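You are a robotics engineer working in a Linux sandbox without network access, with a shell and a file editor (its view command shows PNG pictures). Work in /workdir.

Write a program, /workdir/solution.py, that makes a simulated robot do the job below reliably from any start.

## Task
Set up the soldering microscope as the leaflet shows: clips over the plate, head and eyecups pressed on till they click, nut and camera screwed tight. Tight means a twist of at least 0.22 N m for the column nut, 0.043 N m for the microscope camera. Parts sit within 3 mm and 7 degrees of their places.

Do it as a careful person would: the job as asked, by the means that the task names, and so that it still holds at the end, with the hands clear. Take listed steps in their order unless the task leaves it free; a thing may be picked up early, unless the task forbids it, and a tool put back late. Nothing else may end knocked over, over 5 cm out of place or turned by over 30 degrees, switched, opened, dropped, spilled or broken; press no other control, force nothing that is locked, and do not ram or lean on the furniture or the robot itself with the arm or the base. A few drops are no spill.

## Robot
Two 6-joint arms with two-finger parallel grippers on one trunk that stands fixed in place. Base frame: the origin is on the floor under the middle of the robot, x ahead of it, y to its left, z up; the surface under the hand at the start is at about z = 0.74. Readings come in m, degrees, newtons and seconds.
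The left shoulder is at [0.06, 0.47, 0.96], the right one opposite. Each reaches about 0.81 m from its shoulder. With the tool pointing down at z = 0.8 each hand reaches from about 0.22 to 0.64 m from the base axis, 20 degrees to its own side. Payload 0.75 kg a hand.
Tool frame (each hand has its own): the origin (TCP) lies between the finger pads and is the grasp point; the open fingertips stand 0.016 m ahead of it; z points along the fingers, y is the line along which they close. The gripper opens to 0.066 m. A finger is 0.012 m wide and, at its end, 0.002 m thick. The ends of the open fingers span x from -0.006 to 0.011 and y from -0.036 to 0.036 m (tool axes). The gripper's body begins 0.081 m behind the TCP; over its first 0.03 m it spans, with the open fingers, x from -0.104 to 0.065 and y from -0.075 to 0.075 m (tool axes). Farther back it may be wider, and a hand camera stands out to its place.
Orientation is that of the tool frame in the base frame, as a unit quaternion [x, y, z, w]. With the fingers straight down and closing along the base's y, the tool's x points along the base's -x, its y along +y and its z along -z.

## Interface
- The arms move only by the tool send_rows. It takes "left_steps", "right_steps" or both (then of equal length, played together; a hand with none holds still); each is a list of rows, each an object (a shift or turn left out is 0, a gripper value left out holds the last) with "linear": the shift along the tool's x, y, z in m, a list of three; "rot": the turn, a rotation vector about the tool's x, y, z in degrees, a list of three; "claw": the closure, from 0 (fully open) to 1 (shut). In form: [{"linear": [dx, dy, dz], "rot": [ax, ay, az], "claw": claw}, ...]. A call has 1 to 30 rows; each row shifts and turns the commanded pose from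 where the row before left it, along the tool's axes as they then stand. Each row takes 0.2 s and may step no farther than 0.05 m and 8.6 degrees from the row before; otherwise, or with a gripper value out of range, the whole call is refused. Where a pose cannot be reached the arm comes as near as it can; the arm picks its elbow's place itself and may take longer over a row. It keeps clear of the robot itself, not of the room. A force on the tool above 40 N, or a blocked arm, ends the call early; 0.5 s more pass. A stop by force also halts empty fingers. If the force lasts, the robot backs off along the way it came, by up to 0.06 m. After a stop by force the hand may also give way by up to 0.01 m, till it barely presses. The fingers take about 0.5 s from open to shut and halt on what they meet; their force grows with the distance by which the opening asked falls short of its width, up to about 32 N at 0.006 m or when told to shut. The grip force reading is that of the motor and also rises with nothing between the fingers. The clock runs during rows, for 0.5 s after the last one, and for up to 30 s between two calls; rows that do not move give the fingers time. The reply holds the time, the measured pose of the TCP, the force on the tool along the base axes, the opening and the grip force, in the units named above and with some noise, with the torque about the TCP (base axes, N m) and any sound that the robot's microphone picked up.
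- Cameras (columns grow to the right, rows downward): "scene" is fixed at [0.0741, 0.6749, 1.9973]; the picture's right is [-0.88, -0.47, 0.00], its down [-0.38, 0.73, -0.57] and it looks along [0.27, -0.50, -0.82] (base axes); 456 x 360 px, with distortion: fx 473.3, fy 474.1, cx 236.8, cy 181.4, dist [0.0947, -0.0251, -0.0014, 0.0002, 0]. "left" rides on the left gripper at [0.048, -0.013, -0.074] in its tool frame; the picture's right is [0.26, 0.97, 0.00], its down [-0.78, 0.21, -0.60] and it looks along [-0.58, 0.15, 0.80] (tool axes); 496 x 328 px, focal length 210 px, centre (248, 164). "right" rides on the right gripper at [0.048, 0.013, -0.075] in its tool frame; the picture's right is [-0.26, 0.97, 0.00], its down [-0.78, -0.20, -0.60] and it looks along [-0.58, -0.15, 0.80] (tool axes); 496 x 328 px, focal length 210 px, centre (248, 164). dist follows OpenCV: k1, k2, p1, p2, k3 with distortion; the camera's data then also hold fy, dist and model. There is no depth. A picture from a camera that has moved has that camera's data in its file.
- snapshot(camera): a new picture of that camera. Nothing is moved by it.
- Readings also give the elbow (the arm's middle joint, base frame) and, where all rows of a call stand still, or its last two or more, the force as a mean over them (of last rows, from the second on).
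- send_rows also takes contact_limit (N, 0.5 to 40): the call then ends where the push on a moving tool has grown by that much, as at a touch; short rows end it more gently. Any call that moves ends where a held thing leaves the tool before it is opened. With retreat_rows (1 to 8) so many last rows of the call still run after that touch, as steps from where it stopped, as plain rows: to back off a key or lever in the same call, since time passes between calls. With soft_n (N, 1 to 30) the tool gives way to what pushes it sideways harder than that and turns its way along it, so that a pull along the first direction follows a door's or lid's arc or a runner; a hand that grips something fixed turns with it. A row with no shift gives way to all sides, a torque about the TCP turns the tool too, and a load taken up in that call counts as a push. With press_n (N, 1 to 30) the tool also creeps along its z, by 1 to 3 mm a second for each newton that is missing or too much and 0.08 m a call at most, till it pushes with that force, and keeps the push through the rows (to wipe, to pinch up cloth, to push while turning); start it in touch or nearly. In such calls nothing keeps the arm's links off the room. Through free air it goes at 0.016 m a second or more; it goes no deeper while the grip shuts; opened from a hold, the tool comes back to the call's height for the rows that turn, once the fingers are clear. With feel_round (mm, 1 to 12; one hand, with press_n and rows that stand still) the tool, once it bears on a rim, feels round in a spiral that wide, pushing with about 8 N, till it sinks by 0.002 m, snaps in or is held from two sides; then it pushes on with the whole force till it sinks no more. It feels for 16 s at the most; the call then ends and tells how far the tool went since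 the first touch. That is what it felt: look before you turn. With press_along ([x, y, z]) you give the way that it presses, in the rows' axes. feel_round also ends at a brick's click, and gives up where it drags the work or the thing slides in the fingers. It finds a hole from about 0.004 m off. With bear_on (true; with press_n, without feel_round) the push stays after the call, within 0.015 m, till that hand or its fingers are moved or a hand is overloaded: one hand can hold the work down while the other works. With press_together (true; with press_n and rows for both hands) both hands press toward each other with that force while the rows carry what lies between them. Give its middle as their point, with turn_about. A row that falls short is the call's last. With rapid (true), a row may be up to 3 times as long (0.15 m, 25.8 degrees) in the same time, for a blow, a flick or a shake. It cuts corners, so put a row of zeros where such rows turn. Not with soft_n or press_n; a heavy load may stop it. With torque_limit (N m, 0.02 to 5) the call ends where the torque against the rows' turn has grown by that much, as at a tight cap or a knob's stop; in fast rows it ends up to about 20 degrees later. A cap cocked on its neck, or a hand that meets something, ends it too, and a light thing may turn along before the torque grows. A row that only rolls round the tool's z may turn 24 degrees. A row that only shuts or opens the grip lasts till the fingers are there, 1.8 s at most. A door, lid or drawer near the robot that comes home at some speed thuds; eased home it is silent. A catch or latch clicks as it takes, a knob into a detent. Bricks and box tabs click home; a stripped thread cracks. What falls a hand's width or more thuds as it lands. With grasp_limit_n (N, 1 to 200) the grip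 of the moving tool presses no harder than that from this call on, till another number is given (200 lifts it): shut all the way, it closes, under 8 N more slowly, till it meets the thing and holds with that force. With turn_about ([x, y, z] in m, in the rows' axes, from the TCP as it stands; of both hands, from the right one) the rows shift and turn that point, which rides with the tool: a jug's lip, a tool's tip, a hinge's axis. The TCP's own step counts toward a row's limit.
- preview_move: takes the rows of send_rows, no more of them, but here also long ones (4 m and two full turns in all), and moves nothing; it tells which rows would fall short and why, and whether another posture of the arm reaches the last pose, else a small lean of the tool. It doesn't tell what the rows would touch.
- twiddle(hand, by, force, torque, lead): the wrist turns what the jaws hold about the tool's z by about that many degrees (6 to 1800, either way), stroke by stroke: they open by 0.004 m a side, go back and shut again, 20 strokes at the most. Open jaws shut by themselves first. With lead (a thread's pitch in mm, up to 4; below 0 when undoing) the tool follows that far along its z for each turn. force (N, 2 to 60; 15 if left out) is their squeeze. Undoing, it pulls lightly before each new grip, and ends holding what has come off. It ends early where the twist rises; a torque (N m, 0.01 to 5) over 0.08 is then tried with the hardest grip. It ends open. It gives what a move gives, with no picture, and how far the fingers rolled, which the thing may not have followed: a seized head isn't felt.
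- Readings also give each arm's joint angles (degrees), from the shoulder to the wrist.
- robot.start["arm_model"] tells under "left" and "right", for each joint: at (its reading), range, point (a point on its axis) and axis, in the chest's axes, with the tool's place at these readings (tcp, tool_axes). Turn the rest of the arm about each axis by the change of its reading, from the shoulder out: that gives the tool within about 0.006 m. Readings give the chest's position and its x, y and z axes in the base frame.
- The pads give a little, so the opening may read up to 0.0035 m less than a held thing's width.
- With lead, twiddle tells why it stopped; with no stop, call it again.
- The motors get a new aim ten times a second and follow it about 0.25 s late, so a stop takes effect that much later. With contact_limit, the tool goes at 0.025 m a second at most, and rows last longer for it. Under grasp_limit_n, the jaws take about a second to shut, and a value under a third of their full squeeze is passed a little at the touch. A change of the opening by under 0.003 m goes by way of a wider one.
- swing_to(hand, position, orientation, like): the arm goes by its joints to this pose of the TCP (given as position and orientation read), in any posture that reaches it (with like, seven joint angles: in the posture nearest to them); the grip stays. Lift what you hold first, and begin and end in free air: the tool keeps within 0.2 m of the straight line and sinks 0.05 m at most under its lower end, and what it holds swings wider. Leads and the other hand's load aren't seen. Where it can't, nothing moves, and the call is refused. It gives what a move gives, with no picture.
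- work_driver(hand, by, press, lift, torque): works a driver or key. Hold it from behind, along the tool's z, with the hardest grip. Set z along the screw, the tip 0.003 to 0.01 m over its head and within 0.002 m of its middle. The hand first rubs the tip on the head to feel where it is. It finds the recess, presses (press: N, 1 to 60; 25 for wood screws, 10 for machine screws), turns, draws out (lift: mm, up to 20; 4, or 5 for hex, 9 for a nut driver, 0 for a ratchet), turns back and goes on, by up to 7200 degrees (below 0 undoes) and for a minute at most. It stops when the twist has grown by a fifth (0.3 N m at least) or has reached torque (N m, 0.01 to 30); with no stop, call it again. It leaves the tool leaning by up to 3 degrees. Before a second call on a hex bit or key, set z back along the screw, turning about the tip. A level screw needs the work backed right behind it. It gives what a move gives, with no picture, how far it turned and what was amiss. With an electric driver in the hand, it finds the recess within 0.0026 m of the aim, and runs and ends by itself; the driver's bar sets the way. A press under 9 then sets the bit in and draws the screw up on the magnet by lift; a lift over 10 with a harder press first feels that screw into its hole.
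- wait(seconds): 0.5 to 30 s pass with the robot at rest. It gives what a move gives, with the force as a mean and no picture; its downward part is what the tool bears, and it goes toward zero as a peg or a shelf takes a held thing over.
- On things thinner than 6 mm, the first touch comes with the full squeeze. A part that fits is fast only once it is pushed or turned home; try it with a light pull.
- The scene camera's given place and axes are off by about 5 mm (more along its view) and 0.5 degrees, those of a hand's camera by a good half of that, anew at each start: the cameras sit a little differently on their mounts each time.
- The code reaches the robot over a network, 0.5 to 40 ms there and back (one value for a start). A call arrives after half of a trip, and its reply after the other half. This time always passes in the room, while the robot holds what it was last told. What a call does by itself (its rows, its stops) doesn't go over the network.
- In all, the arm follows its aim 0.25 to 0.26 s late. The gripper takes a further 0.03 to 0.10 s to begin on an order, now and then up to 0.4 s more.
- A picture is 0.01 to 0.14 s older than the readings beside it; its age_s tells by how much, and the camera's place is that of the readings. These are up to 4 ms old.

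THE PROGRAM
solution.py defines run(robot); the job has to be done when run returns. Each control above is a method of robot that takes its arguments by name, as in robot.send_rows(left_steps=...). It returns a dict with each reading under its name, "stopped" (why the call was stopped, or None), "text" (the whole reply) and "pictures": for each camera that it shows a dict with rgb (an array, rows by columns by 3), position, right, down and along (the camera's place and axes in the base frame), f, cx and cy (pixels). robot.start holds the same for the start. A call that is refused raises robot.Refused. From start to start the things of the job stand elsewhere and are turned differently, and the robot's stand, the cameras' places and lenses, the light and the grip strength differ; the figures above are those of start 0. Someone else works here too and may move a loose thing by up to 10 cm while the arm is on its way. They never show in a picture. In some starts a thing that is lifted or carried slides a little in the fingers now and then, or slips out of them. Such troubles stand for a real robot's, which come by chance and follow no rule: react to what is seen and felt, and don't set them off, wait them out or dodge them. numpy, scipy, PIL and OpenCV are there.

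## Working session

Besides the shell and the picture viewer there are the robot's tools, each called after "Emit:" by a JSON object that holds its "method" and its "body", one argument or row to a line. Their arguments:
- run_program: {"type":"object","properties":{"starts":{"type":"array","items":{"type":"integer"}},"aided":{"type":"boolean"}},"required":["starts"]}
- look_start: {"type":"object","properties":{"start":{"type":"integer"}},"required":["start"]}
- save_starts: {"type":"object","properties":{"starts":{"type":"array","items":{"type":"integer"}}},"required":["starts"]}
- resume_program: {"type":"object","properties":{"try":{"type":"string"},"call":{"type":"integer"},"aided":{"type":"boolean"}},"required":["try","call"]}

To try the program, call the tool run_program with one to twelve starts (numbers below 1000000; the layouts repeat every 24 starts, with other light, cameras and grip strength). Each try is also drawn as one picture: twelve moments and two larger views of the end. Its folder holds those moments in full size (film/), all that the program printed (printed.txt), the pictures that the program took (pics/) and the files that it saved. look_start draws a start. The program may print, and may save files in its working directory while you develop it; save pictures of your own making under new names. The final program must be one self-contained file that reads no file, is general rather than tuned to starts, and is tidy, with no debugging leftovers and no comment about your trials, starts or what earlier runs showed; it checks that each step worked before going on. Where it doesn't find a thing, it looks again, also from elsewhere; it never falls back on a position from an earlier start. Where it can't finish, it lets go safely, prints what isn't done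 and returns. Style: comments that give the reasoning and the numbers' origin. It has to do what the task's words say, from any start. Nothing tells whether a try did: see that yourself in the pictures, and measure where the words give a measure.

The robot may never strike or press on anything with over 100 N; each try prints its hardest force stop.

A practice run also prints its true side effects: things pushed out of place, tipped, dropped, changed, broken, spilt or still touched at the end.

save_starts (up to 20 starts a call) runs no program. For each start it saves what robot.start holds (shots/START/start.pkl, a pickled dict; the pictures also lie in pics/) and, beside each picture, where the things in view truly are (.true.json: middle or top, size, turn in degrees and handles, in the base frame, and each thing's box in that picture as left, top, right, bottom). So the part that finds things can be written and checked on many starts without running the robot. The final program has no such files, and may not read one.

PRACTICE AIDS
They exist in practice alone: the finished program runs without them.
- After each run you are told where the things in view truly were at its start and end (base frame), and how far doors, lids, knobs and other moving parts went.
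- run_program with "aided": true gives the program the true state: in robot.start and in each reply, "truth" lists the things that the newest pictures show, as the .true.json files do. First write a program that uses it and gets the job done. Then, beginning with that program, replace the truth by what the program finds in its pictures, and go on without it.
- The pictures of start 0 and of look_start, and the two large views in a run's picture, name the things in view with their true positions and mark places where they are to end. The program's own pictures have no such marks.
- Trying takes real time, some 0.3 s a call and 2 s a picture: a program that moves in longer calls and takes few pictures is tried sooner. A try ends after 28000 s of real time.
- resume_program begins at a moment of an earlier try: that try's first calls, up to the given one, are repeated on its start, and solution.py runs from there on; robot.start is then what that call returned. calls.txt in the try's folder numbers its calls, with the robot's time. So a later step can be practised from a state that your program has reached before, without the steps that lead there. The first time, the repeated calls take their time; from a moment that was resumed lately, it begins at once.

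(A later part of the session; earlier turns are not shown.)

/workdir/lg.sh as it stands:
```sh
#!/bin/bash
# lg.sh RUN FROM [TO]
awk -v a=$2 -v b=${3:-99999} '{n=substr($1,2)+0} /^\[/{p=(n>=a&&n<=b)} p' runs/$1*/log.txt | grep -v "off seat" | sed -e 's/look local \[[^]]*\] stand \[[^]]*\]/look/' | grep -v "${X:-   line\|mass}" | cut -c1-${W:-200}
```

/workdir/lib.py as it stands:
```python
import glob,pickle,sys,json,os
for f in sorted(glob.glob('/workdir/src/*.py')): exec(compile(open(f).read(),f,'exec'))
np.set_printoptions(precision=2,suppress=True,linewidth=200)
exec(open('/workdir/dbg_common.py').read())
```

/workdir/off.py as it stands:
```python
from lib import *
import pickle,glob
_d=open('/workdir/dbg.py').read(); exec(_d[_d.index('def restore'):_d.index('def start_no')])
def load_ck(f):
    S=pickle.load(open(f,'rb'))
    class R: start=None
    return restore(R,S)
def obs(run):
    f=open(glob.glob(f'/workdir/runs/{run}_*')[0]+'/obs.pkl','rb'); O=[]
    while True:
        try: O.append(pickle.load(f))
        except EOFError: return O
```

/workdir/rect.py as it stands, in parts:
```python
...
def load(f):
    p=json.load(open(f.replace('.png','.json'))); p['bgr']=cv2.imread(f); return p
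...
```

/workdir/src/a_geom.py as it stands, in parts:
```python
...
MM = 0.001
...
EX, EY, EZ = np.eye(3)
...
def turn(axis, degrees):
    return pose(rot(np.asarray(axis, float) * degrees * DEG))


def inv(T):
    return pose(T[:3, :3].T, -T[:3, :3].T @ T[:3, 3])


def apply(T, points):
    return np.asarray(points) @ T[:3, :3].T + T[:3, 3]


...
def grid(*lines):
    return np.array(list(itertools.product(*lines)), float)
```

Emit:
{"method": "resume_program", "body": {
  "try": "043_start21",
  "call": 711,
  "aided": true
}}

```text
start 21: the program ran to its end; ended at 1373 s after 153 calls; force stops 0; side effects: none; picture: runs/044_start21/film.png
truly, at the start (base frame, m): stage plate middle [0.271, 0.173, 0.753], turned -123.0 degrees; stage clip middle [0.38, 0.428, 0.745], turned 129.0 degrees; stage clip middle [0.341, 0.346, 0.753], turned -174.0 degrees; long spacer middle [0.441, 0.306, 0.785], turned 88.0 degrees; focus arm middle [0.444, 0.236, 0.773], turned -90.0 degrees; red collar middle [0.362, 0.12, 0.754], turned 84.0 degrees; ring light middle [0.501, 0.404, 0.759], turned 5.0 degrees; zoom body middle [0.579, -0.038, 0.785], turned 63.0 degrees; eyepiece middle [0.394, -0.205, 0.773], turned 71.0 degrees; eyepiece middle [0.317, -0.453, 0.765], turned -30.0 degrees; camera adapter middle [0.312, -0.267, 0.776], turned -132.0 degrees; column nut middle [0.492, 0.336, 0.756], turned -90.0 degrees; microscope head middle [0.394, -0.4, 0.781], turned 94.0 degrees; eyecup middle [0.589, 0.046, 0.748], turned -127.0 degrees; eyecup middle [0.497, -0.384, 0.754], turned -78.0 degrees; microscope camera middle [0.607, -0.118, 0.761], turned -96.0 degrees
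truly, at the end (base frame, m): stage plate middle [0.353, 0.002, 0.773], turned -148.0 degrees; stage clip middle [0.38, 0.428, 0.745], turned 129.0 degrees; stage clip middle [0.37, 0.035, 0.776], turned -25.0 degrees; long spacer middle [0.458, 0.002, 0.819], turned 90.0 degrees; focus arm middle [0.4, 0.002, 0.882], turned -90.0 degrees; red collar middle [0.458, 0.002, 0.913], turned 89.0 degrees; ring light middle [0.352, 0.002, 0.865], turned -59.0 degrees; zoom body middle [0.359, 0.002, 0.891], turned -90.0 degrees; eyepiece middle [0.32, 0.035, 0.996], turned 168.0 degrees; eyepiece middle [0.317, -0.027, 0.996], turned -10.0 degrees; camera adapter middle [0.363, 0.002, 0.994], turned 136.0 degrees; column nut middle [0.458, 0.002, 0.927], turned 1.0 degrees; microscope head middle [0.344, 0.003, 0.964], turned -93.0 degrees; eyecup middle [0.307, 0.035, 1.019], turned 106.0 degrees; eyecup middle [0.304, -0.027, 1.019], turned 84.0 degrees; microscope camera middle [0.363, 0.002, 1.038], turned -177.0 degrees
3, 0.001, 0.994], -177.0, 0), ([0.363, 0.001, 1.04], 92.0, 0)]
[751] 3 N 2 from 304 to 215 yaw -1 h 3.1 g40.1/1.8 0.03/40.1 -0.00/40.1 -0.01/40.1 0.11/40.1 [([0.364, 0.001, 0.994], 173.0, 0), ([0.364, 0.001, 1.04], 2.0, 0)]
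[759] 4 N 2 from 304 to 215 yaw -0 h 2.9 g39.9/3.8 0.03/40.0 0.05/40.0 0.05/40.0 0.06/40.0 [([0.363, 0.001, 0.994], 164.0, 0), ([0.363, 0.001, 1.04], -88.0, 0)]
[767] 5 N 2 from 305 to 215 yaw -0 h 2.8 g40.3/0.6 0.01/40.1 0.04/40.1 0.01/40.1 0.03/40.1 [([0.363, 0.002, 0.994], 120.0, 0), ([0.363, 0.002, 1.04], -178.0, 0)]
[775] 6 N 2 from 305 to 215 yaw 0 h 2.7 g39.7/4.1 -0.04/39.8 0.02/39.8 0.01/39.8 0.03/39.8 [([0.363, 0.002, 0.994], 119.0, 0), ([0.363, 0.002, 1.04], 92.0, 0)]
[783] 7 N 2 from 305 to 215 yaw 0 h 2.6 g40.1/4.3 -0.02/39.7 -0.01/39.7 0.05/39.7 0.04/39.7 [([0.363, 0.001, 0.994], 115.0, 0), ([0.363, 0.002, 1.039], 2.0, 0)]
[791] 8 N 2 from 305 to 215 yaw -0 h 2.5 g40.0/3.0 0.04/40.0 -0.02/40.0 0.00/40.0 0.00/40.0 [([0.363, 0.001, 0.994], 42.0, 0), ([0.363, 0.001, 1.039], -88.0, 0)]
[799] 9 N 2 from 305 to 215 yaw -0 h 2.4 g39.8/1.7 -0.00/39.9 0.02/39.9 0.00/39.9 0.05/39.9 [([0.363, 0.001, 0.994], 28.0, 0), ([0.363, 0.001, 1.039], -178.0, 0)]
[807] 10 N 2 from 305 to 215 yaw -0 h 2.3 g40.1/1.0 0.03/39.9 0.02/39.9 0.01/39.9 0.09/39.9 [([0.363, 0.002, 0.994], -24.0, 0), ([0.363, 0.002, 1.039], 92.0, 0)]
[815] 11 N 2 from 305 to 215 yaw 0 h 2.0 g39.7/3.5 0.03/39.7 0.02/39.7 0.01/39.7 0.01/39.7 [([0.364, 0.002, 0.994], -44.0, 0), ([0.364, 0.002, 1.039], 2.0, 0)]
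[823] 12 N 2 from 305 to 215 yaw 1 h 1.8 g40.1/4.1 -0.01/40.1 -0.02/40.1 0.02/40.1 0.02/40.1 [([0.363, 0.002, 0.994], -49.0, 0), ([0.363, 0.002, 1.039], -87.0, 0)]
[831] 13 N 2 from 306 to 215 yaw 0 h 1.7 g39.7/2.8 -0.03/39.7 0.01/39.7 -0.00/39.7 0.06/39.7 [([0.363, 0.002, 0.994], -61.0, 0), ([0.363, 0.002, 1.039], -178.0, 0)]
[839] 14 N 2 from 305 to 215 yaw -0 h 1.5 g39.9/3.3 0.03/39.9 -0.02/39.9 0.06/39.9 0.06/39.9 [([0.363, 0.002, 0.994], -79.0, 0), ([0.363, 0.002, 1.038], 92.0, 0)]
[847] 15 N 2 from 305 to 215 yaw 0 h 1.3 g39.9/4.2 0.00/39.7 0.02/39.7 0.05/40.1 0.04/39.9 [([0.363, 0.002, 0.994], -117.0, 0), ([0.363, 0.002, 1.038], 2.0, 0)]
[855] 16 N 2 from 305 to 215 yaw 0 h 1.3 g39.7/1.3 -0.04/39.9 0.00/39.9 -0.02/39.9 -0.01/39.9 [([0.363, 0.002, 0.994], -138.0, 0), ([0.363, 0.002, 1.038], -88.0, 0)]
[863] 17 N 2 from 305 to 215 yaw 0 h 1.3 g39.8/3.9 -0.04/39.8 -0.00/39.8 0.06/39.8 -0.02/39.8 [([0.363, 0.002, 0.994], 136.0, 0), ([0.363, 0.002, 1.038], -177.0, 0)]
```

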